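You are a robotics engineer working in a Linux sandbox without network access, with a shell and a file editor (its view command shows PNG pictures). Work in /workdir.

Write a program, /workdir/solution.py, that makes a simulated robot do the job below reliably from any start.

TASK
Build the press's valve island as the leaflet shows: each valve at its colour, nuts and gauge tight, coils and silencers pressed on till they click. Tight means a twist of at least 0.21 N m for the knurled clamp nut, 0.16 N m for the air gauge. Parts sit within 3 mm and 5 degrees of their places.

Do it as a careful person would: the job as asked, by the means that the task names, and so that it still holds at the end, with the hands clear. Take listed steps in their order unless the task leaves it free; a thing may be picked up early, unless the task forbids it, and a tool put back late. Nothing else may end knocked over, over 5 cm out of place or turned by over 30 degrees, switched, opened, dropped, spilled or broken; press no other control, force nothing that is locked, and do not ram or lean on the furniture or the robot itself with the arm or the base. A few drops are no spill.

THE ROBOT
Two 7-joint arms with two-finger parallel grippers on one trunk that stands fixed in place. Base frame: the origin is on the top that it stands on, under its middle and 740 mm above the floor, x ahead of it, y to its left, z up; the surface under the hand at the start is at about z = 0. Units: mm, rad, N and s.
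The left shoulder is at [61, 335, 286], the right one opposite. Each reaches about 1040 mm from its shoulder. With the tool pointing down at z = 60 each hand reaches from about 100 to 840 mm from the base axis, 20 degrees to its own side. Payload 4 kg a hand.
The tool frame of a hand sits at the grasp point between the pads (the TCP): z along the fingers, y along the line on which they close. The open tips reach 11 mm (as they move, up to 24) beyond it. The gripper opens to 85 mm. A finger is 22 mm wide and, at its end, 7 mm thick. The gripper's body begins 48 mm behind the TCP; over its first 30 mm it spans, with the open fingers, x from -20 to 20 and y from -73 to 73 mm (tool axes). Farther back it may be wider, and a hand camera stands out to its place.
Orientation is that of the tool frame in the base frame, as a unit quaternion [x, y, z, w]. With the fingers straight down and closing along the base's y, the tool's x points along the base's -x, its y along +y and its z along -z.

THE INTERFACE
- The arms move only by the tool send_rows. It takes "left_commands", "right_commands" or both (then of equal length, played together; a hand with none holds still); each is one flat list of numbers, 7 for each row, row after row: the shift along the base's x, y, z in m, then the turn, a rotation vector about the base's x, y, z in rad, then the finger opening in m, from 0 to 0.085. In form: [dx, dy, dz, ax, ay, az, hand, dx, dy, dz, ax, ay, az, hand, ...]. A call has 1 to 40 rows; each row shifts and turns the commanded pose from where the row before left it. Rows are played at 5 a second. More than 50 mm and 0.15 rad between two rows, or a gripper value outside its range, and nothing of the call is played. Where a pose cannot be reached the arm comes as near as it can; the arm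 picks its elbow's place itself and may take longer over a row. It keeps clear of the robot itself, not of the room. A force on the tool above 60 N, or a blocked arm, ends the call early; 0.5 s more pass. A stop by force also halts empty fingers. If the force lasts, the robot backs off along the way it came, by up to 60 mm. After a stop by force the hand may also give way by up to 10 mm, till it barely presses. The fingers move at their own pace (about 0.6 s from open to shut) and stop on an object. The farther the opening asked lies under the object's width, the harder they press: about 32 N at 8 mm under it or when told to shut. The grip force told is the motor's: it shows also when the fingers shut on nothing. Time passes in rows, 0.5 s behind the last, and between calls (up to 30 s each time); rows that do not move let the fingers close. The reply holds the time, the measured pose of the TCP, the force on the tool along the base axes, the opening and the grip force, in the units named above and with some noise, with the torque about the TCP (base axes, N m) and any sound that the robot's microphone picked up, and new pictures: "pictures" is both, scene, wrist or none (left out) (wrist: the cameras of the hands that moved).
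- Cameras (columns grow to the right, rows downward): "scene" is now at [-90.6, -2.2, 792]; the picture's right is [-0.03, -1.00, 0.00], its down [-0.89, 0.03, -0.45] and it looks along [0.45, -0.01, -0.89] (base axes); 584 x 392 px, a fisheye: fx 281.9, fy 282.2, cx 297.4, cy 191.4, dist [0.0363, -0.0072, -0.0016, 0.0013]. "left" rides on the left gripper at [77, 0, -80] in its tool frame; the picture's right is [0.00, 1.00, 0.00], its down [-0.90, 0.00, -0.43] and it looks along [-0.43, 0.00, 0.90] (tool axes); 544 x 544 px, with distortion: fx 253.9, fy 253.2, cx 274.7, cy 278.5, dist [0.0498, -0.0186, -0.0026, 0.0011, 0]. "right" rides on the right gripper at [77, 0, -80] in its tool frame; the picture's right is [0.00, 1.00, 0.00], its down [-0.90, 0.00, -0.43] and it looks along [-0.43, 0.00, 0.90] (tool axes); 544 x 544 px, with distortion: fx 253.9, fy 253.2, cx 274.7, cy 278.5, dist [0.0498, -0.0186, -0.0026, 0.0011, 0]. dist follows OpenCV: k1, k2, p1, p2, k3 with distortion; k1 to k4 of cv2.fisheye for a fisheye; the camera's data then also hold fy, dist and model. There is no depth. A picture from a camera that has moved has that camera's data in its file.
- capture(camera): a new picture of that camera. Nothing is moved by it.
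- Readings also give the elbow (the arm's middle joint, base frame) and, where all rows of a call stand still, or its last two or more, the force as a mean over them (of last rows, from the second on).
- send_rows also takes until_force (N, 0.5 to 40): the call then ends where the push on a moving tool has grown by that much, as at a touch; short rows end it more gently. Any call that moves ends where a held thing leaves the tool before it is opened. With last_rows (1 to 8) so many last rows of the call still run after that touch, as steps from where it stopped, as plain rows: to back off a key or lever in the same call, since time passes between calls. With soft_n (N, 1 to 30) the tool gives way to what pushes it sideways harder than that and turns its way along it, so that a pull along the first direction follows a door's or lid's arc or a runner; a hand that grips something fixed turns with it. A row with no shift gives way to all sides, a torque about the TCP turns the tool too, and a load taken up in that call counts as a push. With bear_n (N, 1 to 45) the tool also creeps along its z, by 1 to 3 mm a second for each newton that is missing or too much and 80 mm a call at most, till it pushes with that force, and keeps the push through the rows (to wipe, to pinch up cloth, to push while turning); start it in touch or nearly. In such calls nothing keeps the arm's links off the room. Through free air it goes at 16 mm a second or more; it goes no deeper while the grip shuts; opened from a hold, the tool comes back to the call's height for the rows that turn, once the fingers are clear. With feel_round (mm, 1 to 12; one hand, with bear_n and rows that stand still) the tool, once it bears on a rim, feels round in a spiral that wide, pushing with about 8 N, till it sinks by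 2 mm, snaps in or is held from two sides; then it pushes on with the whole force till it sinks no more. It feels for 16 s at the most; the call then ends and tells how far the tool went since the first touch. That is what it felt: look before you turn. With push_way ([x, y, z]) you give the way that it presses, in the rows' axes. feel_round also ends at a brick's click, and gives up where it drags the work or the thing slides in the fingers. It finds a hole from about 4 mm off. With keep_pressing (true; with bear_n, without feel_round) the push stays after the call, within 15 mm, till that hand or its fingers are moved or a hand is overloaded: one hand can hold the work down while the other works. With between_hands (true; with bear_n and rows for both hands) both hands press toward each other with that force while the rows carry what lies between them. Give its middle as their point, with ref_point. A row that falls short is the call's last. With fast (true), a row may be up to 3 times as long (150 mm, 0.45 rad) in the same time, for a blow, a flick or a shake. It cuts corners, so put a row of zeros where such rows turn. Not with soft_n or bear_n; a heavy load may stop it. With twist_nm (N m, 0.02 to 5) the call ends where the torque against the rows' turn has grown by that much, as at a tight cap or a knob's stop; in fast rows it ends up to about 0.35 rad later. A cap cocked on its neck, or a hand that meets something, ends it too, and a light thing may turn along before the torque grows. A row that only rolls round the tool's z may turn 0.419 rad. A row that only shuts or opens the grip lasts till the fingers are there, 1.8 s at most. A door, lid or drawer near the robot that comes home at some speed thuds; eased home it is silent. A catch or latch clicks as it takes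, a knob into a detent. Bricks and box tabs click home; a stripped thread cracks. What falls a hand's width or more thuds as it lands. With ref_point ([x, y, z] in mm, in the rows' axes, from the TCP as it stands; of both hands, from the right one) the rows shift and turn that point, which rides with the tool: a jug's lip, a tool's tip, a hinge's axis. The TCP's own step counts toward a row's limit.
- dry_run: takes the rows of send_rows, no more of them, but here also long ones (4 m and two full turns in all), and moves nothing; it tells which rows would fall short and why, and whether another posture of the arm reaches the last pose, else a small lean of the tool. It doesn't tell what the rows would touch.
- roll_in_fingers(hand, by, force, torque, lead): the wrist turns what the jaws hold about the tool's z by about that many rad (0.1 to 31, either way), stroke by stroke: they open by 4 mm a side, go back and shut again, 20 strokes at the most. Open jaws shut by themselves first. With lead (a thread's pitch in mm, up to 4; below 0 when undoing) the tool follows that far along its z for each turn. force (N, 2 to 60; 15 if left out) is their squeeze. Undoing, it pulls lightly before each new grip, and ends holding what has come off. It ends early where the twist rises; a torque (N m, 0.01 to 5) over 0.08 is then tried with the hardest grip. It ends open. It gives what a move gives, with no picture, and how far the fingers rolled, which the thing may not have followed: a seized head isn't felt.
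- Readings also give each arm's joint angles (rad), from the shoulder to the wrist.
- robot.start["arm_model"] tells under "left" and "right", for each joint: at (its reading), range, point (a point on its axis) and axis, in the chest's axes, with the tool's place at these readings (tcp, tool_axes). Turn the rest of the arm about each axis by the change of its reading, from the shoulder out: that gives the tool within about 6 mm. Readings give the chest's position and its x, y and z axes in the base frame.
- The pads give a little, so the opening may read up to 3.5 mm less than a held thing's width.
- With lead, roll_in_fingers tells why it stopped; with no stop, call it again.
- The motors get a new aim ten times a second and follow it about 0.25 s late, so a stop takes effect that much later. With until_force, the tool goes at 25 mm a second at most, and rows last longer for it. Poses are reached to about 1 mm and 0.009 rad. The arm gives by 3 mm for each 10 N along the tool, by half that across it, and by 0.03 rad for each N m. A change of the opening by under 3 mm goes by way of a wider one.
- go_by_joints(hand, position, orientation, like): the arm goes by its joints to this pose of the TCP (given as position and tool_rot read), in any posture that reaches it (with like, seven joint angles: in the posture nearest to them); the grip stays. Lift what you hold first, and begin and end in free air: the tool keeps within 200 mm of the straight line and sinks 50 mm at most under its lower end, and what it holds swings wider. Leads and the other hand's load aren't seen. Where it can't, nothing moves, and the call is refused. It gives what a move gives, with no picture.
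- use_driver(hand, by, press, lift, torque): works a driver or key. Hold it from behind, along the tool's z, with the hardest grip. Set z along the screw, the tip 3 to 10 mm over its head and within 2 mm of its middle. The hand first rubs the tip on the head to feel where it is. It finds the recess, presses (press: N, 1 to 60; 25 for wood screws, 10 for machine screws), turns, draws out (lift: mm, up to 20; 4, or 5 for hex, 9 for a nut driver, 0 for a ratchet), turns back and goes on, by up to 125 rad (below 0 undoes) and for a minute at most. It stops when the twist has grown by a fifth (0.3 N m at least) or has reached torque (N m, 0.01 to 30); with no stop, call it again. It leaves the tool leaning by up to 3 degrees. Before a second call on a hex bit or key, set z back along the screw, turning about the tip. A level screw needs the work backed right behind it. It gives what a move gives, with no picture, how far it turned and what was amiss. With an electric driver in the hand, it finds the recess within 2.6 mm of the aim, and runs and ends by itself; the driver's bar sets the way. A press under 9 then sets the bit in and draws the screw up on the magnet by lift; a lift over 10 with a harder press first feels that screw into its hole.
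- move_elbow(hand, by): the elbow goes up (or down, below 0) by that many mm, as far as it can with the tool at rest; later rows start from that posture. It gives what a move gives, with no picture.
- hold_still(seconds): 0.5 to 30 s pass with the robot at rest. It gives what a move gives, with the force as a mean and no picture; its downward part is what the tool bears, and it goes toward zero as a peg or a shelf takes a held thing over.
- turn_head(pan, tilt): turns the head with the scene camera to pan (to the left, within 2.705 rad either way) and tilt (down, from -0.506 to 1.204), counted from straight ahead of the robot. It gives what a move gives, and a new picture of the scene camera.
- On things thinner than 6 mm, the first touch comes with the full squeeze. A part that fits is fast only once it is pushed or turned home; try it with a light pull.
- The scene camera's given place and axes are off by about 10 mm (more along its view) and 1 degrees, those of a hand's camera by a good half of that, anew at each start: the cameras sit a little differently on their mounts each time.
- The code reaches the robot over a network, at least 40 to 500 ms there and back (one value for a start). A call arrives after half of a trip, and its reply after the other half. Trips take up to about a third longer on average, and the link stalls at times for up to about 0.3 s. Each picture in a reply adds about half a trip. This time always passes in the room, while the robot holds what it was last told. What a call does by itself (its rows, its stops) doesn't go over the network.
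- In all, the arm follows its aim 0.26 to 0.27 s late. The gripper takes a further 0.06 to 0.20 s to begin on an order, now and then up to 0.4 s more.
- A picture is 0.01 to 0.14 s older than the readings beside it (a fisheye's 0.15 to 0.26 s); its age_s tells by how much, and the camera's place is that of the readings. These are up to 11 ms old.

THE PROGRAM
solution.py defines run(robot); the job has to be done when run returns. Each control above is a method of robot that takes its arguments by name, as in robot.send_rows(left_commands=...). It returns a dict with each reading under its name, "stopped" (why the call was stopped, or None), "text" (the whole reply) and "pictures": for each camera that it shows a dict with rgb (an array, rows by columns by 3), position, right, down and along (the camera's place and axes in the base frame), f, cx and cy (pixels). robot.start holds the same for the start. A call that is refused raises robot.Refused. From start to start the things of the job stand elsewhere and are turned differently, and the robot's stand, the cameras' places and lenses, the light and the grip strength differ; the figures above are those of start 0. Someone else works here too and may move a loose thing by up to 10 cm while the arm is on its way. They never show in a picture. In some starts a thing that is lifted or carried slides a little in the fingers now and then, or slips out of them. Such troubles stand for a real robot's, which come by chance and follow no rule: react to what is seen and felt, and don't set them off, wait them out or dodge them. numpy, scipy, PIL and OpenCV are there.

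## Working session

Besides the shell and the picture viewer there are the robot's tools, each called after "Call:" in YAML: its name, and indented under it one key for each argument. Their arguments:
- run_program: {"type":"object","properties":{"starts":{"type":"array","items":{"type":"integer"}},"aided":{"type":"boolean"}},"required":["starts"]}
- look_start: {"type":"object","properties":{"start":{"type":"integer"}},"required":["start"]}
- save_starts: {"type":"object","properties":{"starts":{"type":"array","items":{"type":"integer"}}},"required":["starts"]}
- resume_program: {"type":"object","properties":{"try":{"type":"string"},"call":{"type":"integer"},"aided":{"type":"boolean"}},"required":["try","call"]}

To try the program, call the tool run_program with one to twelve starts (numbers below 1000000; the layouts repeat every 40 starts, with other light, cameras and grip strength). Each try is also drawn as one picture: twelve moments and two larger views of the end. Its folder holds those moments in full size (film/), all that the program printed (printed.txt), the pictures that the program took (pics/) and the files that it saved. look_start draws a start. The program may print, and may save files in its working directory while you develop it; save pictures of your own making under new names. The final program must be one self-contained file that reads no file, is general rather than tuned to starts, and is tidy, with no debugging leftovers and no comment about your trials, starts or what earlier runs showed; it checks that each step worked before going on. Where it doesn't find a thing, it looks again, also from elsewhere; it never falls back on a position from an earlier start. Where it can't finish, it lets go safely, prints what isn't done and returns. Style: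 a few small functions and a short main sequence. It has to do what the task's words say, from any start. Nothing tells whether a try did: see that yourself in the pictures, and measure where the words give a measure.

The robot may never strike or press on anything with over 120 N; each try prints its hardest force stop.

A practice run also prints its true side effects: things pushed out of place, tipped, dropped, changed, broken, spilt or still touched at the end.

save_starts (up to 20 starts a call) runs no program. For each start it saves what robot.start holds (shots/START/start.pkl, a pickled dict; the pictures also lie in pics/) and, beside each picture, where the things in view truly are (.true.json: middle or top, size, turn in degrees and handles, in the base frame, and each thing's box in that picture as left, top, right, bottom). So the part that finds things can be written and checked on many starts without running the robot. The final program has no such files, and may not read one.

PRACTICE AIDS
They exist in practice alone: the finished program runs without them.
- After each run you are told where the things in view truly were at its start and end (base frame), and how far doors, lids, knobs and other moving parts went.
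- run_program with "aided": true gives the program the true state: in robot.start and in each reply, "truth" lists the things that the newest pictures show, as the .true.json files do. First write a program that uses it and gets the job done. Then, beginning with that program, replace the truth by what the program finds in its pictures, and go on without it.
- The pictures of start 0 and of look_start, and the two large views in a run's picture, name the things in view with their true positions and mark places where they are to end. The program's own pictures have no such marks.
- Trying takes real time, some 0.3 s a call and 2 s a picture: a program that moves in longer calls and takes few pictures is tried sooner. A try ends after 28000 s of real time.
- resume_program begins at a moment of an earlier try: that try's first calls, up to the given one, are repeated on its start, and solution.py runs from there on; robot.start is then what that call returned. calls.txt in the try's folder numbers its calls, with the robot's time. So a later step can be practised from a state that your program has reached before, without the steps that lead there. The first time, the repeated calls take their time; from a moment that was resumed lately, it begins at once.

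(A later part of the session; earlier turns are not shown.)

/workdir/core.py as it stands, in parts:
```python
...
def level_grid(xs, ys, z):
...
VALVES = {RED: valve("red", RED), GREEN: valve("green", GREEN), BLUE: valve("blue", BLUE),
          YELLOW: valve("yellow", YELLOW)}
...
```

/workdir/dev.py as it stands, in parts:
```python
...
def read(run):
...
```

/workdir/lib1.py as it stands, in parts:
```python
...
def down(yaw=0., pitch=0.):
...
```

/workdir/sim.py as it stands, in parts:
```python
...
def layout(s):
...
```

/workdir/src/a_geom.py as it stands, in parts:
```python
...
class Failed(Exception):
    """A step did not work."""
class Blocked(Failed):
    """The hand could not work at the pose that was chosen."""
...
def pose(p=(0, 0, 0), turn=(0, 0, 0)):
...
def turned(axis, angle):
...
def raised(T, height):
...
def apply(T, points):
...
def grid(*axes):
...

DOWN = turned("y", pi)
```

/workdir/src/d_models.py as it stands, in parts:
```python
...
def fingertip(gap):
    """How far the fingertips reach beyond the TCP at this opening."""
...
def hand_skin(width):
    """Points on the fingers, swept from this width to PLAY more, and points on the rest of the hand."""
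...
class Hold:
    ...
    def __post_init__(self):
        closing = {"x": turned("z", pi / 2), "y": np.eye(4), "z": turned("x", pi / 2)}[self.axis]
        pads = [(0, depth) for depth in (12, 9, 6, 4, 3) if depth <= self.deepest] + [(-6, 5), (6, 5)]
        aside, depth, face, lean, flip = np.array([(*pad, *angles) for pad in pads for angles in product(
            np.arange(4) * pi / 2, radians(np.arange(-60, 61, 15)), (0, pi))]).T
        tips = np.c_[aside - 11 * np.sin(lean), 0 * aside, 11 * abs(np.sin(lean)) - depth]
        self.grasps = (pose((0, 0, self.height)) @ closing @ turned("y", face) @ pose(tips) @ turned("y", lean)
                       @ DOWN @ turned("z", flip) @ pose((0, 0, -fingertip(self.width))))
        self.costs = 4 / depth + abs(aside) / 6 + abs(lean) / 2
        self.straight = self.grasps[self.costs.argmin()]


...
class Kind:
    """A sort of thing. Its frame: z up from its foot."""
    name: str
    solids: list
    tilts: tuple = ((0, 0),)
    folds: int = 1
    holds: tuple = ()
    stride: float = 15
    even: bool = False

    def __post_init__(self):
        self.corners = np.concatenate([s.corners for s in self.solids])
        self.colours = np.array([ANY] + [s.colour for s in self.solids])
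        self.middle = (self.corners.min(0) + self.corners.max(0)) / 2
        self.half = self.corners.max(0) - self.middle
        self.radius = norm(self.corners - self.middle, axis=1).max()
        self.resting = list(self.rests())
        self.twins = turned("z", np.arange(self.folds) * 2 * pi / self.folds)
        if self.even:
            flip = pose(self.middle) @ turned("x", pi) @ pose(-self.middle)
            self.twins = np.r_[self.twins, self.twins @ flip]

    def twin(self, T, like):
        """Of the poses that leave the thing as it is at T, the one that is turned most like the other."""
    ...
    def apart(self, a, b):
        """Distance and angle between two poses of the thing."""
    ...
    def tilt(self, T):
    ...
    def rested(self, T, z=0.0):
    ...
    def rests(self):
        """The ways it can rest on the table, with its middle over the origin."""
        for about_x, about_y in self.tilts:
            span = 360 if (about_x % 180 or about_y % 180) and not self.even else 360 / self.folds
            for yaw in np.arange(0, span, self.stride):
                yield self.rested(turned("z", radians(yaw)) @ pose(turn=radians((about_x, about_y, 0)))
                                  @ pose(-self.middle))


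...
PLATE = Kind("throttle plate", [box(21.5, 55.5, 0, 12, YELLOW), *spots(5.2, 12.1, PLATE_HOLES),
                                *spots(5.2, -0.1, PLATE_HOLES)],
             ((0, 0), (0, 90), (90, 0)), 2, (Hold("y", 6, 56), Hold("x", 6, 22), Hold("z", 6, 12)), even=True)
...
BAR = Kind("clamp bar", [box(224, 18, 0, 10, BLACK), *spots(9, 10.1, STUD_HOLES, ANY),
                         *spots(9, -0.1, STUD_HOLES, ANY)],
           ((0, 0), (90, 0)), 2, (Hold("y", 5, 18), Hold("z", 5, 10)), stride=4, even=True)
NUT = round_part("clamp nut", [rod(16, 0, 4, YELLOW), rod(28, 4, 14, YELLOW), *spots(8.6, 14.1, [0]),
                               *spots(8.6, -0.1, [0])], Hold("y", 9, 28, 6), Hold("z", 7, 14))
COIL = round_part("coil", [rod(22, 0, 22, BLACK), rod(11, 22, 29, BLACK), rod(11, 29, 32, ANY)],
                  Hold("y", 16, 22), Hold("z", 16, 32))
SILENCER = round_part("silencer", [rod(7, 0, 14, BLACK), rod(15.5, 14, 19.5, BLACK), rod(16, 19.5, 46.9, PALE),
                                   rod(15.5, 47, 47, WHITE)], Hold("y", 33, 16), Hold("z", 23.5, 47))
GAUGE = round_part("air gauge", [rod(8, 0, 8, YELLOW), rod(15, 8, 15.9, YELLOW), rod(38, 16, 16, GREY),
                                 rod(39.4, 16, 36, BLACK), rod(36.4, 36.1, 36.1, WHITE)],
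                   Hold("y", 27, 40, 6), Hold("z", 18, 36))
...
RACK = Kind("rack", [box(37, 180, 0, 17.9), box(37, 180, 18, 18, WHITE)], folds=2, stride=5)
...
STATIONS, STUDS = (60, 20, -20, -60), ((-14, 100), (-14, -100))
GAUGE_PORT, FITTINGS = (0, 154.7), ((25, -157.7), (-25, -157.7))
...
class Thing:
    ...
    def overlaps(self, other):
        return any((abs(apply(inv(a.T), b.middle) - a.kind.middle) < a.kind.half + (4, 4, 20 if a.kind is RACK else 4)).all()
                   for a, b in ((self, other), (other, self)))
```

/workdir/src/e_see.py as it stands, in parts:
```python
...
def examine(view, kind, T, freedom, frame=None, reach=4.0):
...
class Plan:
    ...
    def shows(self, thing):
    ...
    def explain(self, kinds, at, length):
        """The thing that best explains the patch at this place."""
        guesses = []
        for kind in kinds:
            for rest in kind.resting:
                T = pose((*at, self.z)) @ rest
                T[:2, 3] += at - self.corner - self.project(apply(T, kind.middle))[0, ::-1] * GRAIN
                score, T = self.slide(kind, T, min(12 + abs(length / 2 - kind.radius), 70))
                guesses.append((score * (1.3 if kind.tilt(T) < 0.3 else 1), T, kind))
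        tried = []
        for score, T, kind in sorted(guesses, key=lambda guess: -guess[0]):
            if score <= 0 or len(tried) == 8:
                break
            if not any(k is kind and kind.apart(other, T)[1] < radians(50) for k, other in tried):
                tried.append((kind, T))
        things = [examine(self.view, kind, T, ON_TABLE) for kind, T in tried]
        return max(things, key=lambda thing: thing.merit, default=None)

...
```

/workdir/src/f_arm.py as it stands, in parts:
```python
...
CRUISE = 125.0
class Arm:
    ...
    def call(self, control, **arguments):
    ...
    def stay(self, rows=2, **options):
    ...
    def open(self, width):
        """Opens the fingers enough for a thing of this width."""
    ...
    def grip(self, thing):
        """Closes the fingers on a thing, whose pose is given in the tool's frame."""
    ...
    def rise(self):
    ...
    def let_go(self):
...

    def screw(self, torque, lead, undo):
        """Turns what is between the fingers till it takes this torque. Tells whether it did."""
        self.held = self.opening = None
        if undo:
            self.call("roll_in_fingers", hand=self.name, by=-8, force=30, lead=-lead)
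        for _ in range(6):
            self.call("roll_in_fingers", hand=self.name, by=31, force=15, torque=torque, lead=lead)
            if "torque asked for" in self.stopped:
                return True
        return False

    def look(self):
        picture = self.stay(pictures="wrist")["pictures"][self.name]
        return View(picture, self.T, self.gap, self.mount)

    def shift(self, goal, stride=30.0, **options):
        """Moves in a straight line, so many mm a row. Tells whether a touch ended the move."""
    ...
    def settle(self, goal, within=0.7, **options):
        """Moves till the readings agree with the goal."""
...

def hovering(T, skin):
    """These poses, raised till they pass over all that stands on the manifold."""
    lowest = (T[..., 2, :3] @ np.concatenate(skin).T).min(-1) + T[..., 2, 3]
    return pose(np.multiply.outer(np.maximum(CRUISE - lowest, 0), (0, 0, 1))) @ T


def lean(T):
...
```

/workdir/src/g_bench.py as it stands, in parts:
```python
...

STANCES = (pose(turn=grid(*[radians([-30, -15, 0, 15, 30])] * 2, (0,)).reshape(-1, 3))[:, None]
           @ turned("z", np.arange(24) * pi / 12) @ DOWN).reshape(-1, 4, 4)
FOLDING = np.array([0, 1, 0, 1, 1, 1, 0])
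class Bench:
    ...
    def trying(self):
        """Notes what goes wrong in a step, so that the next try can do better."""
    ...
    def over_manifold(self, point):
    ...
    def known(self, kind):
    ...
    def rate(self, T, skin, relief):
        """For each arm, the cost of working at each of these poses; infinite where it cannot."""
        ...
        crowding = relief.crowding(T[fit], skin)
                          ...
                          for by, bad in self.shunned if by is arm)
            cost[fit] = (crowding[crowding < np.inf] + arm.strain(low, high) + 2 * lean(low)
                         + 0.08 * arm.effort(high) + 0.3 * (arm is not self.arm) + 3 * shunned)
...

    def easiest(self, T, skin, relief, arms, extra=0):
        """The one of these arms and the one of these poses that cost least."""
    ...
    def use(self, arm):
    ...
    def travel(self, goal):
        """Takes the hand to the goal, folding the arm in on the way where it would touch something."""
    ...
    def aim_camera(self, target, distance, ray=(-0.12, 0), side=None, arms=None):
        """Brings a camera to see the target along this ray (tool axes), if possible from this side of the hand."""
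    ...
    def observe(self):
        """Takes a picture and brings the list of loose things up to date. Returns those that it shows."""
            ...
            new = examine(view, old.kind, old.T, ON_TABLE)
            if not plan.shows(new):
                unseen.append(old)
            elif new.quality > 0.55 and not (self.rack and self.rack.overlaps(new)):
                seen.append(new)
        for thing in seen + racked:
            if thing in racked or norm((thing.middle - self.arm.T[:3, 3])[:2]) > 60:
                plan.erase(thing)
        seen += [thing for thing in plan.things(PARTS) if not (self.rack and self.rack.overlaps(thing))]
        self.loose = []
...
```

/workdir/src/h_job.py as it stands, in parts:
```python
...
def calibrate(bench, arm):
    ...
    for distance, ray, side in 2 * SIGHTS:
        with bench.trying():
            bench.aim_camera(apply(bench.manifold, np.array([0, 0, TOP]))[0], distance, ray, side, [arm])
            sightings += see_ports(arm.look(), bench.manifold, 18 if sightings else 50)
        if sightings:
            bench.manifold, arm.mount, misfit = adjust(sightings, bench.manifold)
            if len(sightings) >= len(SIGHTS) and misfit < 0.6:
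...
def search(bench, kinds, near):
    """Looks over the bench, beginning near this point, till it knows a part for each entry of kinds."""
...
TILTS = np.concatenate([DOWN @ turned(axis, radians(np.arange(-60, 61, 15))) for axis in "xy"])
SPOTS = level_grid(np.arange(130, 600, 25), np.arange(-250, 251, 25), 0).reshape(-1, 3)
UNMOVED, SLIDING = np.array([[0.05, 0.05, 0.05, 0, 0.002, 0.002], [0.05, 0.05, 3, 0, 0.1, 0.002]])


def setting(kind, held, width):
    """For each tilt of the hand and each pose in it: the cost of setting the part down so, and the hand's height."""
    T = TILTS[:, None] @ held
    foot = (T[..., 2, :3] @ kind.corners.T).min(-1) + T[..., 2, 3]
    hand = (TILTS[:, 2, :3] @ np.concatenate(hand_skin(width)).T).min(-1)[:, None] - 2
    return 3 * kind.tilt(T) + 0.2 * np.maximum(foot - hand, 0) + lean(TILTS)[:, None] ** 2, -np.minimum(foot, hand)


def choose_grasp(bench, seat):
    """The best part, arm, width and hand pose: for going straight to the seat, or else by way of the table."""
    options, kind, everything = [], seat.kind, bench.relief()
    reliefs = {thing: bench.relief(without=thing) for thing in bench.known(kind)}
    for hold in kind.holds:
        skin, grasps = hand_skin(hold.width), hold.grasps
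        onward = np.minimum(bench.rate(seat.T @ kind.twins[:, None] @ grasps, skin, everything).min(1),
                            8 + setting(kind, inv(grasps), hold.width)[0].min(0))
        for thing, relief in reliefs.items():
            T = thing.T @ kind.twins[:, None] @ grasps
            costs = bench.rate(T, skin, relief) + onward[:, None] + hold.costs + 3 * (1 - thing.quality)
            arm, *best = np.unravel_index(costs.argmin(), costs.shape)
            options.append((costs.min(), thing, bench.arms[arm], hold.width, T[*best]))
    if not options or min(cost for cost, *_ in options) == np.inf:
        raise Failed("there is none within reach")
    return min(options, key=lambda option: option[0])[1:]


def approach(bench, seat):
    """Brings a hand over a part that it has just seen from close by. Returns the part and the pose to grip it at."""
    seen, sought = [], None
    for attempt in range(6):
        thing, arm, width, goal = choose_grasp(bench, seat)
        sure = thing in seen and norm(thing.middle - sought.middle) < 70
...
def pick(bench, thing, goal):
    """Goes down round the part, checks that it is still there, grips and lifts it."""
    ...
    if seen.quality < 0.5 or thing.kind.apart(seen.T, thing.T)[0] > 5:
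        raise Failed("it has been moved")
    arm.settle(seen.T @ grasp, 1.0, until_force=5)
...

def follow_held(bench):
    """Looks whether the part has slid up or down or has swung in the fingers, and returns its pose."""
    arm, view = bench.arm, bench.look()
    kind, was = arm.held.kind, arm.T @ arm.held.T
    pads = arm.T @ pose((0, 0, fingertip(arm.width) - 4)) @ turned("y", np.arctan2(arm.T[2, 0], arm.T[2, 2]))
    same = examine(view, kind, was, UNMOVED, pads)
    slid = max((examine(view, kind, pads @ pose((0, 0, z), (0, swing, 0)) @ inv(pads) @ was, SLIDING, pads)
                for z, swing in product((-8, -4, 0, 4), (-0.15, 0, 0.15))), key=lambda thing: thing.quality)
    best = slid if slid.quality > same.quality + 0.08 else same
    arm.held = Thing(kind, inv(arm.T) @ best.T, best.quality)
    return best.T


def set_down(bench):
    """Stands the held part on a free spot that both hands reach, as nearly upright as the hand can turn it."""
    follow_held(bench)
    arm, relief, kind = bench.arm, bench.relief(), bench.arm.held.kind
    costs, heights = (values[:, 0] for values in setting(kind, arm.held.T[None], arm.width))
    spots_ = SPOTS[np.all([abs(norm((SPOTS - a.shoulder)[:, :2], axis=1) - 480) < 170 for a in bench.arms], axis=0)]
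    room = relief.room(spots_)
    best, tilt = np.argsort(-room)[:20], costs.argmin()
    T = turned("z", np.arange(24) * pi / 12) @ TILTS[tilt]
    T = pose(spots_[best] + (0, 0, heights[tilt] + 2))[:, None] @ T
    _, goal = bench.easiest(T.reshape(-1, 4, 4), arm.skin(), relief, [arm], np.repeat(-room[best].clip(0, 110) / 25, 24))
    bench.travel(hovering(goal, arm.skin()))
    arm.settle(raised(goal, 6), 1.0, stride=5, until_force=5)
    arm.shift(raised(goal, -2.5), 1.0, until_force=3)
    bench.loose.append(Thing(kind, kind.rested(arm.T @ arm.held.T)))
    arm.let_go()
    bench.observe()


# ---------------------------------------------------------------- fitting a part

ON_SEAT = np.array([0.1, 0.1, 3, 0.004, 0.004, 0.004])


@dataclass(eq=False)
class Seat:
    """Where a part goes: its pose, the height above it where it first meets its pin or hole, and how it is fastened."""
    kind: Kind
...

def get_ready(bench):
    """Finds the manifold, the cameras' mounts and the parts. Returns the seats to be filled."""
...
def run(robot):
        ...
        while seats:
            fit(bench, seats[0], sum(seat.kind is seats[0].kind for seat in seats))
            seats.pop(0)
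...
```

View /workdir/pics/m.png

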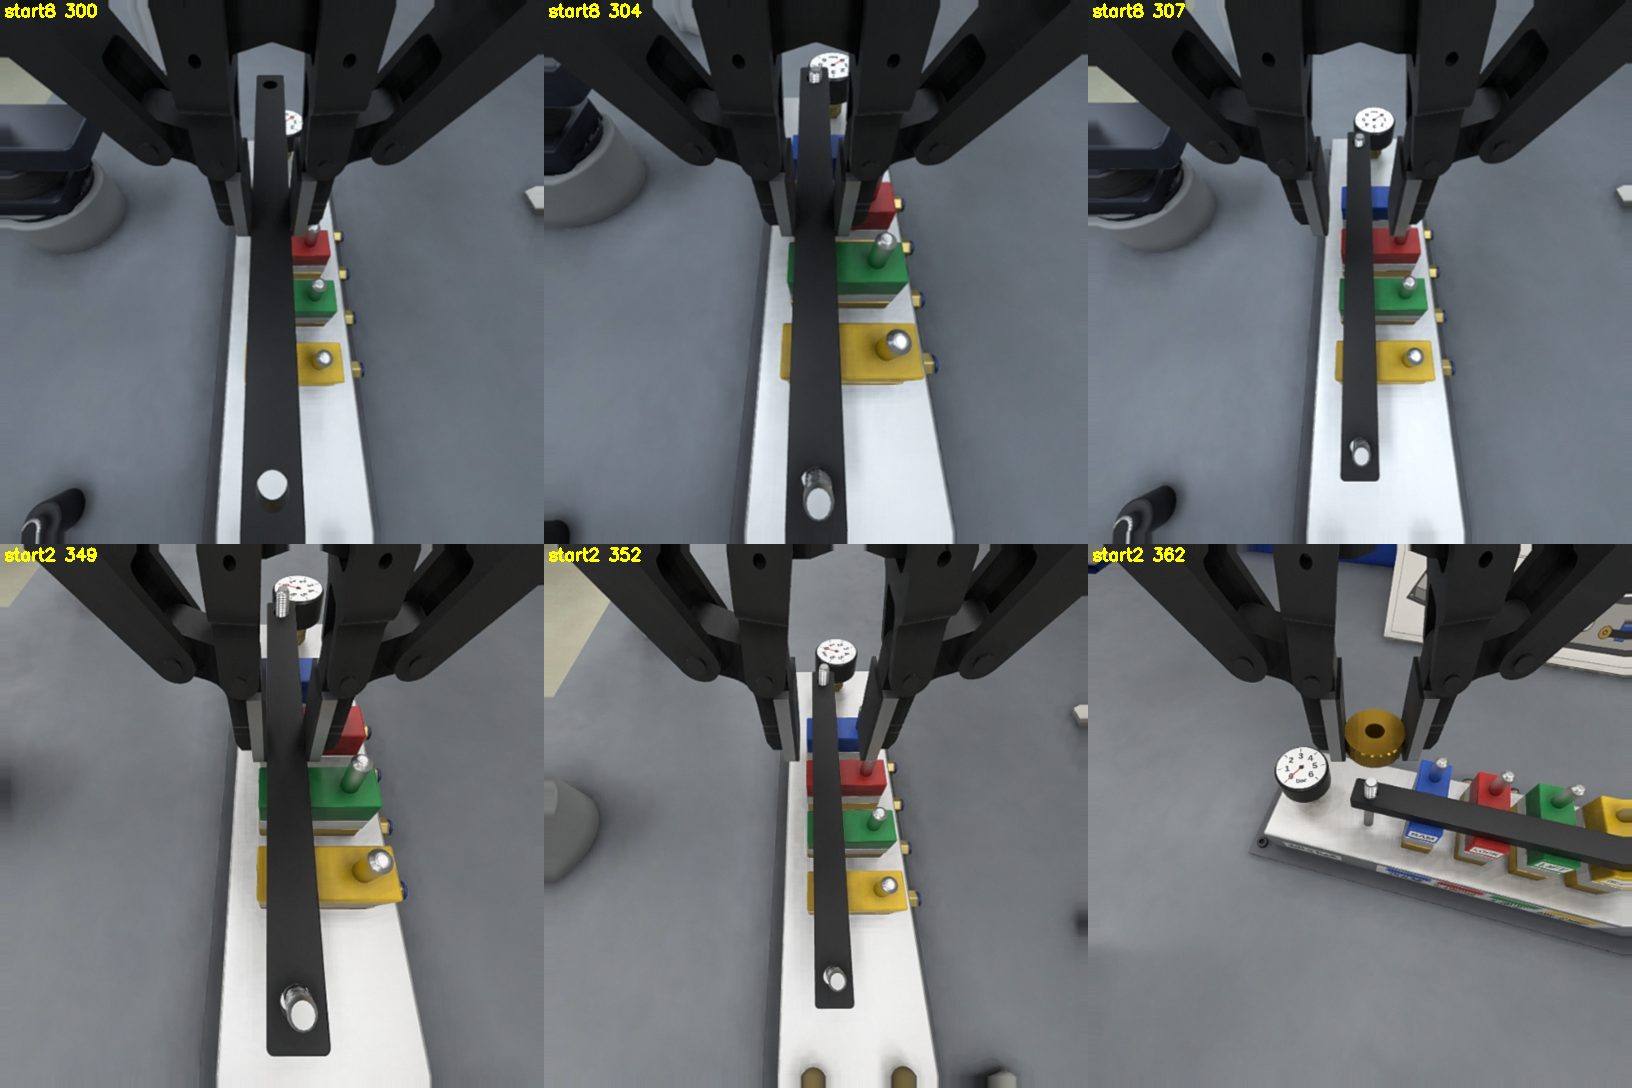

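```bash
cd /workdir && python3 - <<'E'
p='src/d_models.py'; s=open(p).read()
s=s.replace('''        self.costs = 4 / depth + abs(aside) / 6 + abs(lean) / 2
        self.straight = self.grasps[self.costs.argmin()]
''','''        self.costs = 4 / depth + abs(aside) / 6 + abs(lean) / 2
        self.straight = (aside == 0) & (face == 0) & (abs(lean) < 0.01)
''')
s=s.replace('''        self.resting = list(self.rests())
''','''        self.ways = np.array([self.rested(pose(turn=radians((*tilt, 0))) @ pose(-self.middle)) for tilt in self.tilts])
''')
s=s.replace('''        for about_x, about_y in self.tilts:
            span = 360 if (about_x % 180 or about_y % 180) and not self.even else 360 / self.folds
            for yaw in np.arange(0, span, self.stride):
                yield self.rested(turned("z", radians(yaw)) @ pose(turn=radians((about_x, about_y, 0)))
                                  @ pose(-self.middle))
''','''        for way in self.ways:
            span = 360 if abs(way[2, 2]) < 0.99 and not self.even else 360 / self.folds
            yield from turned("z", radians(np.arange(0, span, self.stride))) @ way
''')
s=s.replace('''        return any((abs(apply(inv(a.T), b.middle) - a.kind.middle) < a.kind.half + (4, 4, 20 if a.kind is RACK else 4)).all()
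                   for a, b in ((self, other), (other, self)))''','''        return self.contains(other.middle) or other.contains(self.middle)

    def contains(self, point):
        margin = (4, 4, 20 if self.kind is RACK else 4)
        return (abs(apply(inv(self.T), point) - self.kind.middle) < self.kind.half + margin).all()''')
open(p,'w').write(s)
p='src/e_see.py'; s=open(p).read()
s=s.replace("for rest in kind.resting:","for rest in kind.rests():")
open(p,'w').write(s)

p='src/f_arm.py'; s=open(p).read()
a=s.index('    def screw('); b=s.index('    def look(')
s=s[:a]+'''    def screw(self, torque, lead, depth):
        """Turns what is between the fingers till it takes this torque or is so deep. Tells whether it got tight."""
        self.held = self.opening = None
        lowest = self.T[2, 3] - depth
        for _ in range(6):
            angle = min((self.T[2, 3] - lowest) / lead * 2 * pi, 31)
            if angle < 1.5:
                break
            self.call("roll_in_fingers", hand=self.name, by=angle, force=15, torque=torque, lead=lead)
            if "torque asked for" in self.stopped:
                return True
        return False

    def unscrew(self, lead):
        self.call("roll_in_fingers", hand=self.name, by=-8, force=30, lead=-lead)

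    def tug(self):
        """Pulls lightly on the held thing. Tells whether it is fast."""
        start = self.T
        fast = self.shift(raised(start, 4), 0.5, until_force=4)
        self.shift(start, 1.0)
        return fast

'''+s[b:]
s=s.replace('''def hovering(T, skin):
    """These poses, raised till they pass over all that stands on the manifold."""
    lowest = (T[..., 2, :3] @ np.concatenate(skin).T).min(-1) + T[..., 2, 3]
    return pose(np.multiply.outer(np.maximum(CRUISE - lowest, 0), (0, 0, 1))) @ T
''','''def lifted(T, skin, height):
    """These poses, raised where needed till the hand's lowest point is at this height."""
    lowest = (np.float32(T[..., 2, :3]) @ np.float32(np.concatenate(skin).T)).min(-1) + T[..., 2, 3]
    return pose(np.multiply.outer(np.maximum(height - lowest, 0), (0, 0, 1))) @ T


def hovering(T, skin):
    """These poses, raised till they pass over all that stands on the manifold."""
    return lifted(T, skin, CRUISE)
''')
open(p,'w').write(s)

p='src/g_bench.py'; s=open(p).read()
s=s.replace('''            if not plan.shows(new):
                unseen.append(old)
            elif new.quality > 0.55 and not (self.rack and self.rack.overlaps(new)):
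                seen.append(new)
''','''            if not plan.shows(new):
                unseen.append(old)
            elif new.quality > 0.55 and not (self.rack and self.rack.overlaps(new)):
                seen.append(new)
            elif old.quality > 0.4:
                old.quality /= 2
                unseen.append(old)
''')
open(p,'w').write(s)

p='src/h_job.py'; s=open(p).read()
a=s.index('TILTS = '); b=s.index('def approach(')
s=s[:a]+'''SPOTS = level_grid(np.arange(130, 600, 25), np.arange(-250, 251, 25), 0).reshape(-1, 3)
UNMOVED, SLIDING, SWINGING = np.array([[0.05, 0.05, slide, 0, swing, 0.002]
                                       for slide, swing in ((0.05, 0.002), (3, 0.002), (3, 0.1))])


def settings(kind, grasps, width):
    """For each way to rest and each grasp: the hand's pose that sets the part down so at the origin, and its cost."""
    rests = (kind.ways[:, None] @ kind.twins).reshape(-1, 1, 4, 4)
    exact = rests @ grasps
    T = lifted(exact, hand_skin(width), 2)
    drop = (T - exact)[..., 2, 3]
    return T, np.where((drop < 6) & (lean(T) < radians(61)), 6 * kind.tilt(rests) + 3 * lean(T) ** 2 + drop / 2, np.inf)


def choose_grasp(bench, seat):
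    """The best part, arm, width and hand pose: for going straight to the seat, or else by way of the table."""
    options, kind, everything = [], seat.kind, bench.relief()
    reliefs = {thing: bench.relief(without=thing) for thing in bench.known(kind)}
    for hold in kind.holds:
        skin, grasps = hand_skin(hold.width), hold.grasps
        onward = np.minimum(bench.rate(seat.T @ kind.twins[:, None] @ grasps, skin, everything).min(1),
                            8 + settings(kind, grasps, hold.width)[1].min(0))
        for thing, relief in reliefs.items():
            T = thing.T @ kind.twins[:, None] @ grasps
            costs = bench.rate(T, skin, relief) + onward[:, None] + hold.costs + 3 * (1 - thing.quality)
            arm, *best = np.unravel_index(costs.argmin(), costs.shape)
            options.append((costs.min(), thing, bench.arms[arm], hold.width, T[*best]))
    if not options or min(cost for cost, *_ in options) == np.inf:
        raise Failed("there is none within reach")
    return min(options, key=lambda option: option[0])[1:]


'''+s[b:]
s=s.replace("for attempt in range(6):\n        thing, arm, width","for attempt in range(8):\n        thing, arm, width")
s=s.replace('''        raise Failed("it has been moved")''','''        raise Blocked("it has been moved")''')
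a=s.index('def follow_held('); b=s.index('def get_ready(')
s=s[:a]+'''def follow_held(bench):
    """Looks whether the part has slid up or down or has swung in the fingers, and returns its pose."""
    arm, view = bench.arm, bench.look()
    kind, was = arm.held.kind, arm.T @ arm.held.T
    pads = arm.T @ pose((0, 0, fingertip(arm.width) - 4)) @ turned("y", np.arctan2(arm.T[2, 0], arm.T[2, 2]))
    best = examine(view, kind, was, UNMOVED, pads)
    for freedom, swings, margin in ((SLIDING, (0,), 0.08), (SWINGING, (-0.15, 0, 0.15), 0.2)):
        guesses = pads @ pose(grid((0,), (0,), (-8, -4, 0, 4)), grid((0,), swings, (0,))) @ inv(pads) @ was
        moved = max((examine(view, kind, T, freedom, pads) for T in guesses.reshape(-1, 4, 4)), key=lambda t: t.quality)
        if moved.quality > max(best.quality + margin, 0.65):
            best = moved
    arm.held = Thing(kind, inv(arm.T) @ best.T, best.quality)
    return best.T


def set_down(bench):
    """Sets the held part on a free spot that both hands reach, as nearly upright as the hand can turn it."""
    follow_held(bench)
    arm, relief, kind = bench.arm, bench.relief(), bench.arm.held.kind
    T, costs = (values[:, 0] for values in settings(kind, inv(arm.held.T)[None], arm.width))
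    shared = SPOTS[np.all([abs(norm((SPOTS - a.shoulder)[:, :2], axis=1) - 480) < 170 for a in bench.arms], axis=0)]
    room = relief.room(shared)
    places, ways = np.argsort(-room)[:40], np.argsort(costs)[:4]
    goals = pose(shared[places] + (0, 0, 2))[:, None, None] @ YAWS[:, None] @ T[ways]
    costs = costs[ways] - room[places, None, None].clip(0, 110) / 25 + np.zeros(goals.shape[:3])
    _, goal = bench.easiest(goals.reshape(-1, 4, 4), arm.skin(), relief, [arm], costs.ravel())
    bench.travel(hovering(goal, arm.skin()))
    arm.settle(raised(goal, 10), 1.0, stride=5, until_force=5)
    arm.shift(raised(goal, -3), 1.0, until_force=3)
    bench.loose.append(Thing(kind, kind.rested(arm.T @ arm.held.T)))
    arm.let_go()
    bench.observe()


# ---------------------------------------------------------------- fitting a part

ON_SEAT = np.array([0.1, 0.1, 3, 0.004, 0.004, 0.004])


@dataclass(eq=False)
class Seat:
    """Where a part goes, and how it is fastened there.

    entry: the height above the seat at which the part meets its pin or hole; thread: the last part of that way, which
    it has to be screwed; slack: how much of that is left for later; started: it is on its thread already."""
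    kind: Kind
    T: np.ndarray
    entry: float
    press: float = 0
    torque: float = 0
    lead: float = 0
    thread: float = 0
    slack: float = 0
    started: bool = False

    def bears(self, T, above=0.0, aside=2.0):
        """Whether a part at this pose is on the seat, or by up to so much above it."""
        miss = apply(T - self.T, self.kind.middle)[0]
        return (norm(miss[:2]) < aside and -3 < miss[2] < above + 2
                and self.kind.apart(self.T, T)[1] < aside * (0.015 if self.kind is BAR else 0.045))


def seats_on(manifold, valves):
    """The seats in the leaflet's order. The first nut is tightened last: alone it would lever the bar off."""
    def at(x, y, z):
        return manifold @ pose((x, y, z), (0, 0, -pi / 2))

    def nut(stud, **how):
        return Seat(NUT, at(*stud, 84), 12, torque=0.3, lead=1.25, thread=8, **how)

    return [Seat(GAUGE, at(*GAUGE_PORT, 36), 8, torque=0.22, lead=1.0, thread=4),
            *(Seat(PLATE, at(0, y, 34), 21) for y in STATIONS),
            *(Seat(kind, at(0, y, 46), 9) for kind, y in zip(valves, STATIONS)),
            Seat(BAR, at(-14, 0, 74), 22),
            nut(STUDS[0], slack=1), nut(STUDS[1]), nut(STUDS[0], started=True),
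            *(Seat(COIL, at(14, y, 74), 20, press=18) for y in STATIONS),
            *(Seat(SILENCER, at(*fitting, 36.5), 13.5, press=18) for fitting in FITTINGS)]


def line_up(bench, seat):
    """Brings the held part to just above its seat."""
    arm = bench.arm
    for _ in range(3):
        goals = seat.T @ seat.kind.twins @ inv(arm.held.T)
        goal = bench.easiest(goals, hand_skin(arm.width), bench.relief(), [arm])[1]
        bench.travel(hovering(goal, arm.skin()))
        if Seat(seat.kind, arm.T @ arm.held.T, 0).bears(follow_held(bench)):
            break
    goal = seat.kind.twin(seat.T, arm.T @ arm.held.T) @ inv(arm.held.T)
    arm.settle(hovering(goal, arm.skin()), 1.2)
    arm.settle(raised(goal, seat.entry + 5), 0.6, stride=5, until_force=5)


def push_home(bench, seat):
    """Lowers the part till it touches, feels for the way in, and presses. Tells whether it went all the way."""
    arm = bench.arm
    goal = seat.kind.twin(seat.T, arm.T @ arm.held.T) @ inv(arm.held.T)
    arm.shift(raised(goal, -2), 1.5, until_force=4)
    clicked = arm.clicked
    if not clicked and (seat.press or arm.T[2, 3] > goal[2, 3] + seat.thread + 1):
        arm.stay(3, bear_n=seat.press or 8, feel_round=3, push_way=[0, 0, -1])
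        clicked = arm.clicked
    return seat.bears(follow_held(bench), seat.thread, 5) and (clicked or not seat.press or arm.tug())


def insert(bench, seat):
    """Puts the held part on its seat and keeps hold of it."""
    for _ in range(3):
        line_up(bench, seat)
        if push_home(bench, seat):
            return
        bench.arm.rise()
    raise Failed("it does not go onto its seat")


def screw_home(bench, seat):
    """Screws the held part down, if the tool is along its axis. Tells whether that is done."""
    arm = bench.arm
    height = (arm.T @ arm.held.T - seat.T)[2, 3]
    if lean(arm.T) > 0.05 or norm((arm.T - seat.T)[:2, 3]) > 3:
        arm.let_go()
        return False
    return arm.screw(seat.torque, seat.lead, height - seat.slack if seat.slack else height + 3) or seat.slack > 0


def regrip(bench, seat, T):
    """Grips a part that stands on its seat at this pose, with the tool along its axis."""
    hold = seat.kind.holds[0]
    skin, goals = hand_skin(hold.width), T @ seat.kind.twins[:, None] @ hold.grasps[hold.straight]
    costs = np.tile(hold.costs[hold.straight], len(goals))
    arm, goal = bench.easiest(goals.reshape(-1, 4, 4), skin, bench.relief(), bench.arms, costs)
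    bench.use(arm)
    arm.open(hold.width)
    bench.travel(hovering(goal, skin))
    arm.settle(hovering(goal, skin), 1.2)
    arm.settle(goal, stride=5, until_force=5)
    arm.grip(Thing(seat.kind, inv(goal) @ T))


def find_on_seat(bench, seat):
    """Lets go and looks. Returns the part's pose if it stands on its seat or on the way down to it."""
    bench.arm.let_go()
    for side in (None, (-1, 0), (1, 0)):
        if side or lean(bench.arm.T) > 0.3 or norm((bench.arm.T - seat.T)[:2, 3]) > 20:
            bench.aim_camera(apply(seat.T, seat.kind.middle)[0], 150, (-0.45, 0), side)
        view = bench.look()
        seen = max((examine(view, seat.kind, raised(seat.T, z), ON_SEAT) for z in np.arange(0, seat.entry + 3, 4)),
                   key=lambda thing: thing.quality)
        if seen.quality > 0.5 and seat.bears(seen.T, seat.entry):
            return seen.T
    return None


def fetch(bench, seat, wanted):
    """Picks up a part for this seat; looks for parts first if there are fewer than wanted."""
    bench.arm.rise()
    if bench.arm.held:
        set_down(bench)
    if bench.lost is not None or not bench.known(seat.kind):
        near, bench.lost = bench.arm.T[:3, 3] * (1, 1, 0) if bench.lost is None else bench.lost, None
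        search(bench, [seat.kind] * wanted, near)
    pick(bench, *approach(bench, seat))


def fit(bench, seat, wanted):
    """Fetches a part and fixes it on its seat, trying again when something goes wrong."""
    bench.fitted = [thing for thing in bench.fitted if not np.array_equal(thing.T, seat.T)]
    standing = find_on_seat(bench, seat) if seat.started else None
    for _ in range(15):
        done = at_seat = False
        with bench.trying():
            if standing is None:
                fetch(bench, seat, wanted)
                at_seat = True
                insert(bench, seat)
            else:
                regrip(bench, seat, standing)
                standing, at_seat = None, True
                if not (seat.lead or push_home(bench, seat)):
                    raise Failed("it is stuck on its way down")
            done = not seat.lead or screw_home(bench, seat)
        if at_seat and (done or not bench.arm.held) and bench.over_manifold(bench.arm.T[:3, 3]):
            with bench.trying():
                standing = find_on_seat(bench, seat)
                if done and standing is not None and seat.bears(standing, seat.slack):
                    return bench.fitted.append(Thing(seat.kind, seat.T))
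                raise Failed("it does not sit right")
    raise Failed(f"the {seat.kind.name}: {bench.trouble}")


'''+s[b:]
s=s.replace("sum(seat.kind is seats[0].kind for seat in seats))","sum(seat.kind is seats[0].kind and not seat.started for seat in seats))")
s=s.replace('''    with bench.trying():
        bench.arm.rise()
        if bench.arm.held:
            set_down(bench)
    with bench''','''    for _ in range(3):
        with bench.trying():
            bench.arm.rise()
            if bench.arm.held:
                set_down(bench)
    with bench''')
open(p,'w').write(s)
p='src/a_geom.py'; s=open(p).read()
s=s.replace('DOWN = turned("y", pi)\n','DOWN = turned("y", pi)\nYAWS = turned("z", np.arange(24) * pi / 12)\n')
open(p,'w').write(s)
p='src/g_bench.py'; s=open(p).read()
s=s.replace('''STANCES = (pose(turn=grid(*[radians([-30, -15, 0, 15, 30])] * 2, (0,)).reshape(-1, 3))[:, None]
           @ turned("z", np.arange(24) * pi / 12) @ DOWN).reshape(-1, 4, 4)''','''STANCES = (pose(turn=grid(*[radians([-30, -15, 0, 15, 30])] * 2, (0,))) @ YAWS[:, None, None] @ DOWN).reshape(-1, 4, 4)''')
open(p,'w').write(s)
E
cat sim.py; python3 -c "
import numpy as np
exec(open('src/a_geom.py').read())
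print(grid((0,),(0,),(-8,-4,0,4)).shape, grid((0,),(1,2,3),(0,)).shape, grid((1,2,3),(1,2,3),(0,)).shape)"
```

```text
"kinematic stand-in for the robot, to test the planner on true layouts"
import core as S, numpy as np, sys, time
from dev import *
from lst import things
from t17 import truepose, kindof
np.set_printoptions(suppress=True,linewidth=200,precision=1)
def layout(s):
    b=fakebench(S,s); v=S.View(b.robot.start['pictures']['scene']); m=S.locate_manifold(v)
    if m is None: return None
    l=S.locate_leaflet(v,m); b.manifold=S.pose((np.clip(round(m[0,3]/25)*25,225,300),round(m[1,3]/50)*50,0))
    b.leaflet=S.pose(-m[:3,3])@l if l is not None else S.pose((280,0,0)); b.rack=S.Thing(S.RACK,b.manifold@S.pose((80,-335,0)))
    b.loose=[S.Thing(kindof(t),truepose(t,kindof(t))) for t in things(s) if t['name']!='leaflet' and any(all(w in t['name'] for w in k.name.split()) for k in S.PARTS) and S.on_bench(b.manifold,np.array(t['centre'])).all()]
    for a in b.arms: a.T=a.parking
    return b
if __name__=='__main__':
  for s in eval(sys.argv[1]):
    b=layout(s)
    if b is None: print(s,'no manifold'); continue
    out=[]; t0=time.time(); n=0
    for seat in S.seats_on(b.manifold,[S.VALVES[c] for c in (S.BLUE,S.RED,S.GREEN,S.YELLOW)]):
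        nm=seat.kind.name.split()[-1][:3]
        if b.known(seat.kind):
            n+=1
            try:
                t,a,w,T=S.choose_grasp(b,seat); b.arm=a; a.T=S.hovering(T,S.hand_skin(w)); a.width=w; a.held=S.Thing(t.kind,S.inv(T)@t.T); b.loose.remove(t); g=S.seating_pose(b,seat)
                ln=np.degrees(S.lean(T))
                out.append('%s%s%s'%(nm,a.name[0].upper(),'' if ln<1 and w==t.kind.holds[0].width and g is not None else '[w%d l%d%s]'%(w,ln,' RELAY' if g is None else '>%d'%np.degrees(S.lean(g)))))
                a.held=None
            except S.Failed as e: out.append(nm+' FAIL %s'%[t.middle.round() for t in b.known(seat.kind)])
        b.fitted.append(S.Thing(seat.kind,seat.T))
    print(s,b.manifold[:2,3],' '.join(out),'%.1fs'%((time.time()-t0)/n),flush=True)
(1, 1, 4, 3) (1, 3, 1, 3) (3, 3, 1, 3)
```

```bash
cd /workdir && python3 - <<'E'
p='src/h_job.py'; s=open(p).read()
s=s.replace('''def set_down(bench):
    """Sets the held part on a free spot that both hands reach, as nearly upright as the hand can turn it."""
    follow_held(bench)
    arm, relief, kind = bench.arm, bench.relief(), bench.arm.held.kind
    T, costs = (values[:, 0] for values in settings(kind, inv(arm.held.T)[None], arm.width))
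''','''def choose_spot(bench):
    """The hand's pose that puts the held part on a free spot that both hands reach, as nearly upright as it can."""
    arm, relief = bench.arm, bench.relief()
    T, costs = (values[:, 0] for values in settings(arm.held.kind, inv(arm.held.T)[None], arm.width))
''')
s=s.replace('''    _, goal = bench.easiest(goals.reshape(-1, 4, 4), arm.skin(), relief, [arm], costs.ravel())
    bench.travel''','''    return bench.easiest(goals.reshape(-1, 4, 4), arm.skin(), relief, [arm], costs.ravel())[1]


def set_down(bench):
    follow_held(bench)
    arm, kind, goal = bench.arm, bench.arm.held.kind, choose_spot(bench)
    bench.travel''')
s=s.replace('''    standing = find_on_seat(bench, seat) if seat.started else None
    for _ in range(15):''','''    standing = seat.T if seat.started else None
    for _ in range(15):''')
s=s.replace('''        arm.let_go()
        return False
    return arm.screw(''','''        arm.let_go()
        return False
    seat.turns += 1
    if seat.turns > 2:
        arm.unscrew(seat.lead)
    return arm.screw(''')
s=s.replace('''    started: bool = False
''','''    started: bool = False
    turns: int = 0
''')
open(p,'w').write(s)
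E
sh build.sh; cat > sim2.py <<'E'
"relay planning for dropped parts: sim2.py starts"
from sim import *
import collections
rng=np.random.default_rng(1); stat=collections.defaultdict(list)
for s in eval(sys.argv[1]):
    b=layout(s)
    if b is None: continue
    done=set(); loose=list(b.loose)
    for seat in S.seats_on(b.manifold,[S.VALVES[c] for c in (S.BLUE,S.RED,S.GREEN,S.YELLOW)]):
        k=seat.kind; nm=k.name.split()[-1]; loose=[t for t in loose if t.kind is not k]
        if nm not in done:
          done.add(nm)
          for wi,way in enumerate(k.ways):
            if wi==0: continue
            b.loose=list(loose); rel=b.relief()
            while True:
                p=np.array([rng.uniform(60,520),rng.uniform(-580,580),0])
                if rel.room(p[None])[0]>k.radius+8: break
            b.loose.append(S.Thing(k,S.pose(p,(0,0,rng.uniform(0,6.3)))@way)); out=[]; t0=time.time(); ok=False
            try:
              for i in range(5):
                t,a,w,T=S.choose_grasp(b,seat); b.arm=a; a.T=S.hovering(T,S.hand_skin(w)); a.width=w; a.held=S.Thing(k,S.inv(T)@t.T); b.loose.remove(t)
                out.append('t%d w%d l%.0f'%(np.degrees(k.tilt(t.T)),w,np.degrees(S.lean(T))))
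                try: g=b.easiest(seat.T@k.twins@S.inv(a.held.T),S.hand_skin(w),b.relief(),[a])[1]; out.append('SEAT l%.0f'%np.degrees(S.lean(g))); ok=True; break
                except S.Failed: g=S.choose_spot(b); out.append('>l%.0f at %d,%d;'%(np.degrees(S.lean(g)),*g[:2,3])); b.loose.append(S.Thing(k,k.rested(g@a.held.T))); a.T=S.hovering(g,S.hand_skin(w))
                a.held=None
            except S.Failed as e: out.append(str(e))
            b.arm.held=None; stat[nm,wi].append(i if ok else 'X')
            if not ok or i>(wi>1 and k.folds==24)+1 or len(sys.argv)>2: print(s,nm,p.round(),' '.join(out),'%.1fs'%(time.time()-t0),flush=True)
        if not seat.started: b.fitted.append(S.Thing(k,seat.T))
for k,v in stat.items(): print(k,v)
E
python3 sim2.py "[0]" v
```

```text
Traceback (most recent call last):
  File "/workdir/sim2.py", line 2, in <module>
    from sim import *
  File "/workdir/sim.py", line 2, in <module>
    import core as S, numpy as np, sys, time
  File "/workdir/core.py", line 887, in <module>
    STANCES = (pose(turn=grid(*[radians([-30, -15, 0, 15, 30])] * 2, (0,))) @ YAWS[:, None, None] @ DOWN).reshape(-1, 4, 4)
               ~~~~~~~~~~~~~~~~~~~~~~~~~~~~~~~~~~~~~~~~~~~~~~~~~~~~~~~~~~~~~^~~~~~~~~~~~~~~~~~~~~
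ValueError: operands could not be broadcast together with remapped shapes [original->remapped]: (5,5,1,4,4)->(5,5,1,newaxis,newaxis) (24,1,1,4,4)->(24,1,1,newaxis,newaxis)  and requested shape (4,4)
```

```bash
cd /workdir && sed -i 's/^STANCES = .*/STANCES = (pose(turn=grid(*[radians([-30, -15, 0, 15, 30])] * 2, (0,))) @ YAWS @ DOWN).reshape(-1, 4, 4)/' src/g_bench.py && sh build.sh && python3 sim2.py "[0]" v
```

```text
0 gauge [295. 523.   0.] t89 w40 l45 SEAT l45 1.5s
0 gauge [181. 290.   0.] t180 w40 l45 >l45 at 398,-93; t89 w40 l30 SEAT l60 2.8s
0 plate [283. 558.   0.] t89 w56 l60 >l30 at 402,-110; t0 w56 l0 SEAT l0 1.5s
0 plate [ 187. -394.    0.] t89 w22 l45 SEAT l45 0.5s
0 valve [347. 321.   0.] t89 w56 l60 >l30 at 407,-89; t0 w56 l0 SEAT l0 0.7s
0 valve [ 482. -534.    0.] t89 w56 l45 >l45 at 398,-88; t0 w56 l0 SEAT l0 0.7s
0 valve [355. 409.   0.] t89 w22 l30 SEAT l60 0.2s
0 valve [180. 394.   0.] t89 w22 l60 SEAT l30 0.2s
0 valve [295. 294.   0.] t157 w22 l53 >l15 at 410,-94; t89 w22 l45 SEAT l45 0.8s
0 bar [456. 437.   0.] t89 w10 l0 >l0 at 380,225; t89 w10 l0 >l0 at 380,225; t89 w10 l0 >l0 at 380,225; t89 w10 l0 >l0 at 380,225; t89 w10 l0 >l0 at 380,225; 3.0s
0 nut [ 186. -572.    0.] t89 w28 l47 SEAT l45 1.4s
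0 nut [391. 389.   0.] t180 w28 l60 >l30 at 393,186; t89 w28 l47 SEAT l45 3.0s
0 coil [159. 162.   0.] t89 w22 l47 SEAT l45 1.5s
0 coil [ 503. -405.    0.] t180 w22 l60 >l30 at 370,209; t89 w22 l45 SEAT l45 3.4s
0 silencer [370. 486.   0.] t89 w16 l45 SEAT l45 1.6s
0 silencer [467. 186.   0.] t179 w16 l60 >l30 at 383,224; t89 w16 l30 SEAT l60 3.7s
('gauge', 1) [0]
('gauge', 2) [1]
('plate', 1) [1]
('plate', 2) [0]
('valve', 1) [1]
('valve', 2) [1]
('valve', 3) [0]
('valve', 4) [0]
('valve', 5) [1]
('bar', 1) ['X']
('nut', 1) [0]
('nut', 2) [1]
('coil', 1) [0]
('coil', 2) [1]
('silencer', 1) [0]
('silencer', 2) [1]
```

```bash
cd /workdir && python3 - <<'E'
from core import *
np.set_printoptions(suppress=True,linewidth=200,precision=1)
h=BAR.holds[1]
for ang in (40,45,50):
    way=BAR.rested(pose(turn=radians((ang,0,0)))@pose(-BAR.middle))
    rests=(way@BAR.twins)[:,None]; ex=rests@h.grasps; T=lifted(ex,hand_skin(10),2); drop=(T-ex)[...,2,3]; ok=lean(T)<1.07
    for i in np.argsort(np.where(ok,drop,99).ravel())[:200:40]: print(ang,drop.ravel()[i].round(1),np.degrees(lean(T)).ravel()[i].round(),h.costs[i%len(h.costs)].round(2))
E
```

```text
40 8.1 50.0 1.33
40 9.9 52.0 1.46
40 11.1 52.0 1.93
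40 11.9 50.0 0.44
40 14.5 56.0 1.6
45 6.6 45.0 1.33
45 7.3 47.0 1.13
45 8.0 47.0 1.93
45 8.2 52.0 1.26
45 8.9 52.0 2.06
50 5.4 40.0 1.33
50 6.2 40.0 1.0
50 7.0 40.0 1.8
50 7.0 48.0 2.06
50 7.7 40.0 0.67
```

```bash
cd /workdir && python3 - <<'E'
p='src/d_models.py'; s=open(p).read()
s=s.replace('''    even: bool = False

    def __post''','''    even: bool = False
    toppling: tuple = ()

    def __post''')
s=s.replace('''        self.ways = np.array([self.rested(pose(turn=radians((*tilt, 0))) @ pose(-self.middle)) for tilt in self.tilts])
''','''        self.ways = np.array([self.rested(pose(turn=radians((*tilt, 0))) @ pose(-self.middle))
                              for tilt in self.tilts + self.toppling])
''')
s=s.replace("for way in self.ways:","for way in self.ways[:len(self.tilts)]:")
s=s.replace('stride=4, even=True)','stride=4, even=True, toppling=((45, 0),))')
s=s.replace('''    """A sort of thing. Its frame: z up from its foot."""''','''    """A sort of thing. Its frame: z up from its foot.

    tilts: how it can rest (degrees about x and y); toppling: tilts from which it falls onto its foot; folds: how
    often it looks the same in a full turn; even: it is the same upside down."""''')
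open(p,'w').write(s)
p='src/h_job.py'; s=open(p).read()
s=s.replace("np.where((drop < 6) & (lean(T) < radians(61)), 6 * kind.tilt(rests) + 3 * lean(T) ** 2 + drop / 2, np.inf)","np.where(drop < 9, 7 * kind.tilt(rests) + awkwardness(T) + drop / 3, np.inf)")
open(p,'w').write(s)
p='src/f_arm.py'; s=open(p).read()
s+='''

def awkwardness(T):
    return np.where(lean(T) < radians(61), lean(T) + 1.5 * lean(T) ** 2, np.inf)
'''
open(p,'w').write(s)
p='src/g_bench.py'; s=open(p).read()
s=s.replace("lean(T) < radians(61)","awkwardness(T) < np.inf").replace("2 * lean(low)","awkwardness(low)")
open(p,'w').write(s)
E
sed -i 's/enumerate(k.ways)/enumerate(k.ways[:len(k.tilts)])/; s/b.loose.append(S.Thing(k,k.rested(g@a.held.T)))/b.loose.append(S.Thing(k,k.rested(g@a.held.T if abs(k.tilt(g@a.held.T)-.785)>.1 else S.pose(g[:3,3],(0,0,1)))))/' sim2.py; sh build.sh;  python3 sim2.py "[0]" v | head -16
(python3 sim2.py "range(1,30)" > o1.txt 2>&1 &)
```

```text
0 gauge [295. 523.   0.] t89 w40 l45 SEAT l45 1.3s
0 gauge [181. 290.   0.] t180 w40 l45 >l45 at 398,-93; t90 w40 l30 SEAT l60 2.6s
0 plate [283. 558.   0.] t89 w56 l30 >l60 at 401,-161; t0 w56 l0 SEAT l0 1.4s
0 plate [ 187. -394.    0.] t89 w22 l45 SEAT l45 0.4s
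0 valve [347. 321.   0.] t89 w56 l30 >l60 at 401,-113; t0 w56 l0 SEAT l0 0.7s
0 valve [ 482. -534.    0.] t89 w56 l30 >l60 at 401,-113; t0 w56 l0 SEAT l0 0.8s
0 valve [355. 409.   0.] t89 w22 l45 SEAT l45 0.2s
0 valve [180. 394.   0.] t89 w22 l60 SEAT l30 0.2s
0 valve [295. 294.   0.] t157 w22 l38 >l30 at 401,-88; t89 w22 l45 SEAT l45 0.9s
0 bar [456. 437.   0.] t89 w10 l0 >l0 at 380,225; t89 w10 l0 >l0 at 380,225; t89 w10 l0 >l0 at 380,225; t89 w10 l0 >l0 at 380,225; t89 w10 l0 >l0 at 380,225; 4.8s
0 nut [ 186. -572.    0.] t89 w28 l47 SEAT l45 1.7s
0 nut [391. 389.   0.] t180 w28 l30 >l60 at 419,181; t90 w28 l45 SEAT l45 3.0s
0 coil [159. 162.   0.] t89 w22 l47 SEAT l45 1.2s
0 coil [ 503. -405.    0.] t180 w22 l30 >l60 at 419,180; t89 w22 l45 SEAT l45 2.8s
0 silencer [370. 486.   0.] t89 w16 l45 SEAT l45 1.2s
0 silencer [467. 186.   0.] t179 w16 l45 >l45 at 430,193; t89 w16 l45 SEAT l45 2.7sException ignored on flushing sys.stdout:
BrokenPipeError: [Errno 32] Broken pipe
```

```bash
cd /workdir && pkill -f sim2.py; sed -i 's/7 \* kind.tilt(rests)/12 * kind.tilt(rests)/' src/h_job.py; sh build.sh; python3 sim2.py "[0]" v 2>&1 | grep bar; (python3 sim2.py "range(1,30)" > o1.txt 2>&1 &)
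```

```text
0 bar [456. 437.   0.] t89 w10 l0 >l45 at 394,225; t0 w18 l0 SEAT l0 1.1s
('bar', 1) [1]
```

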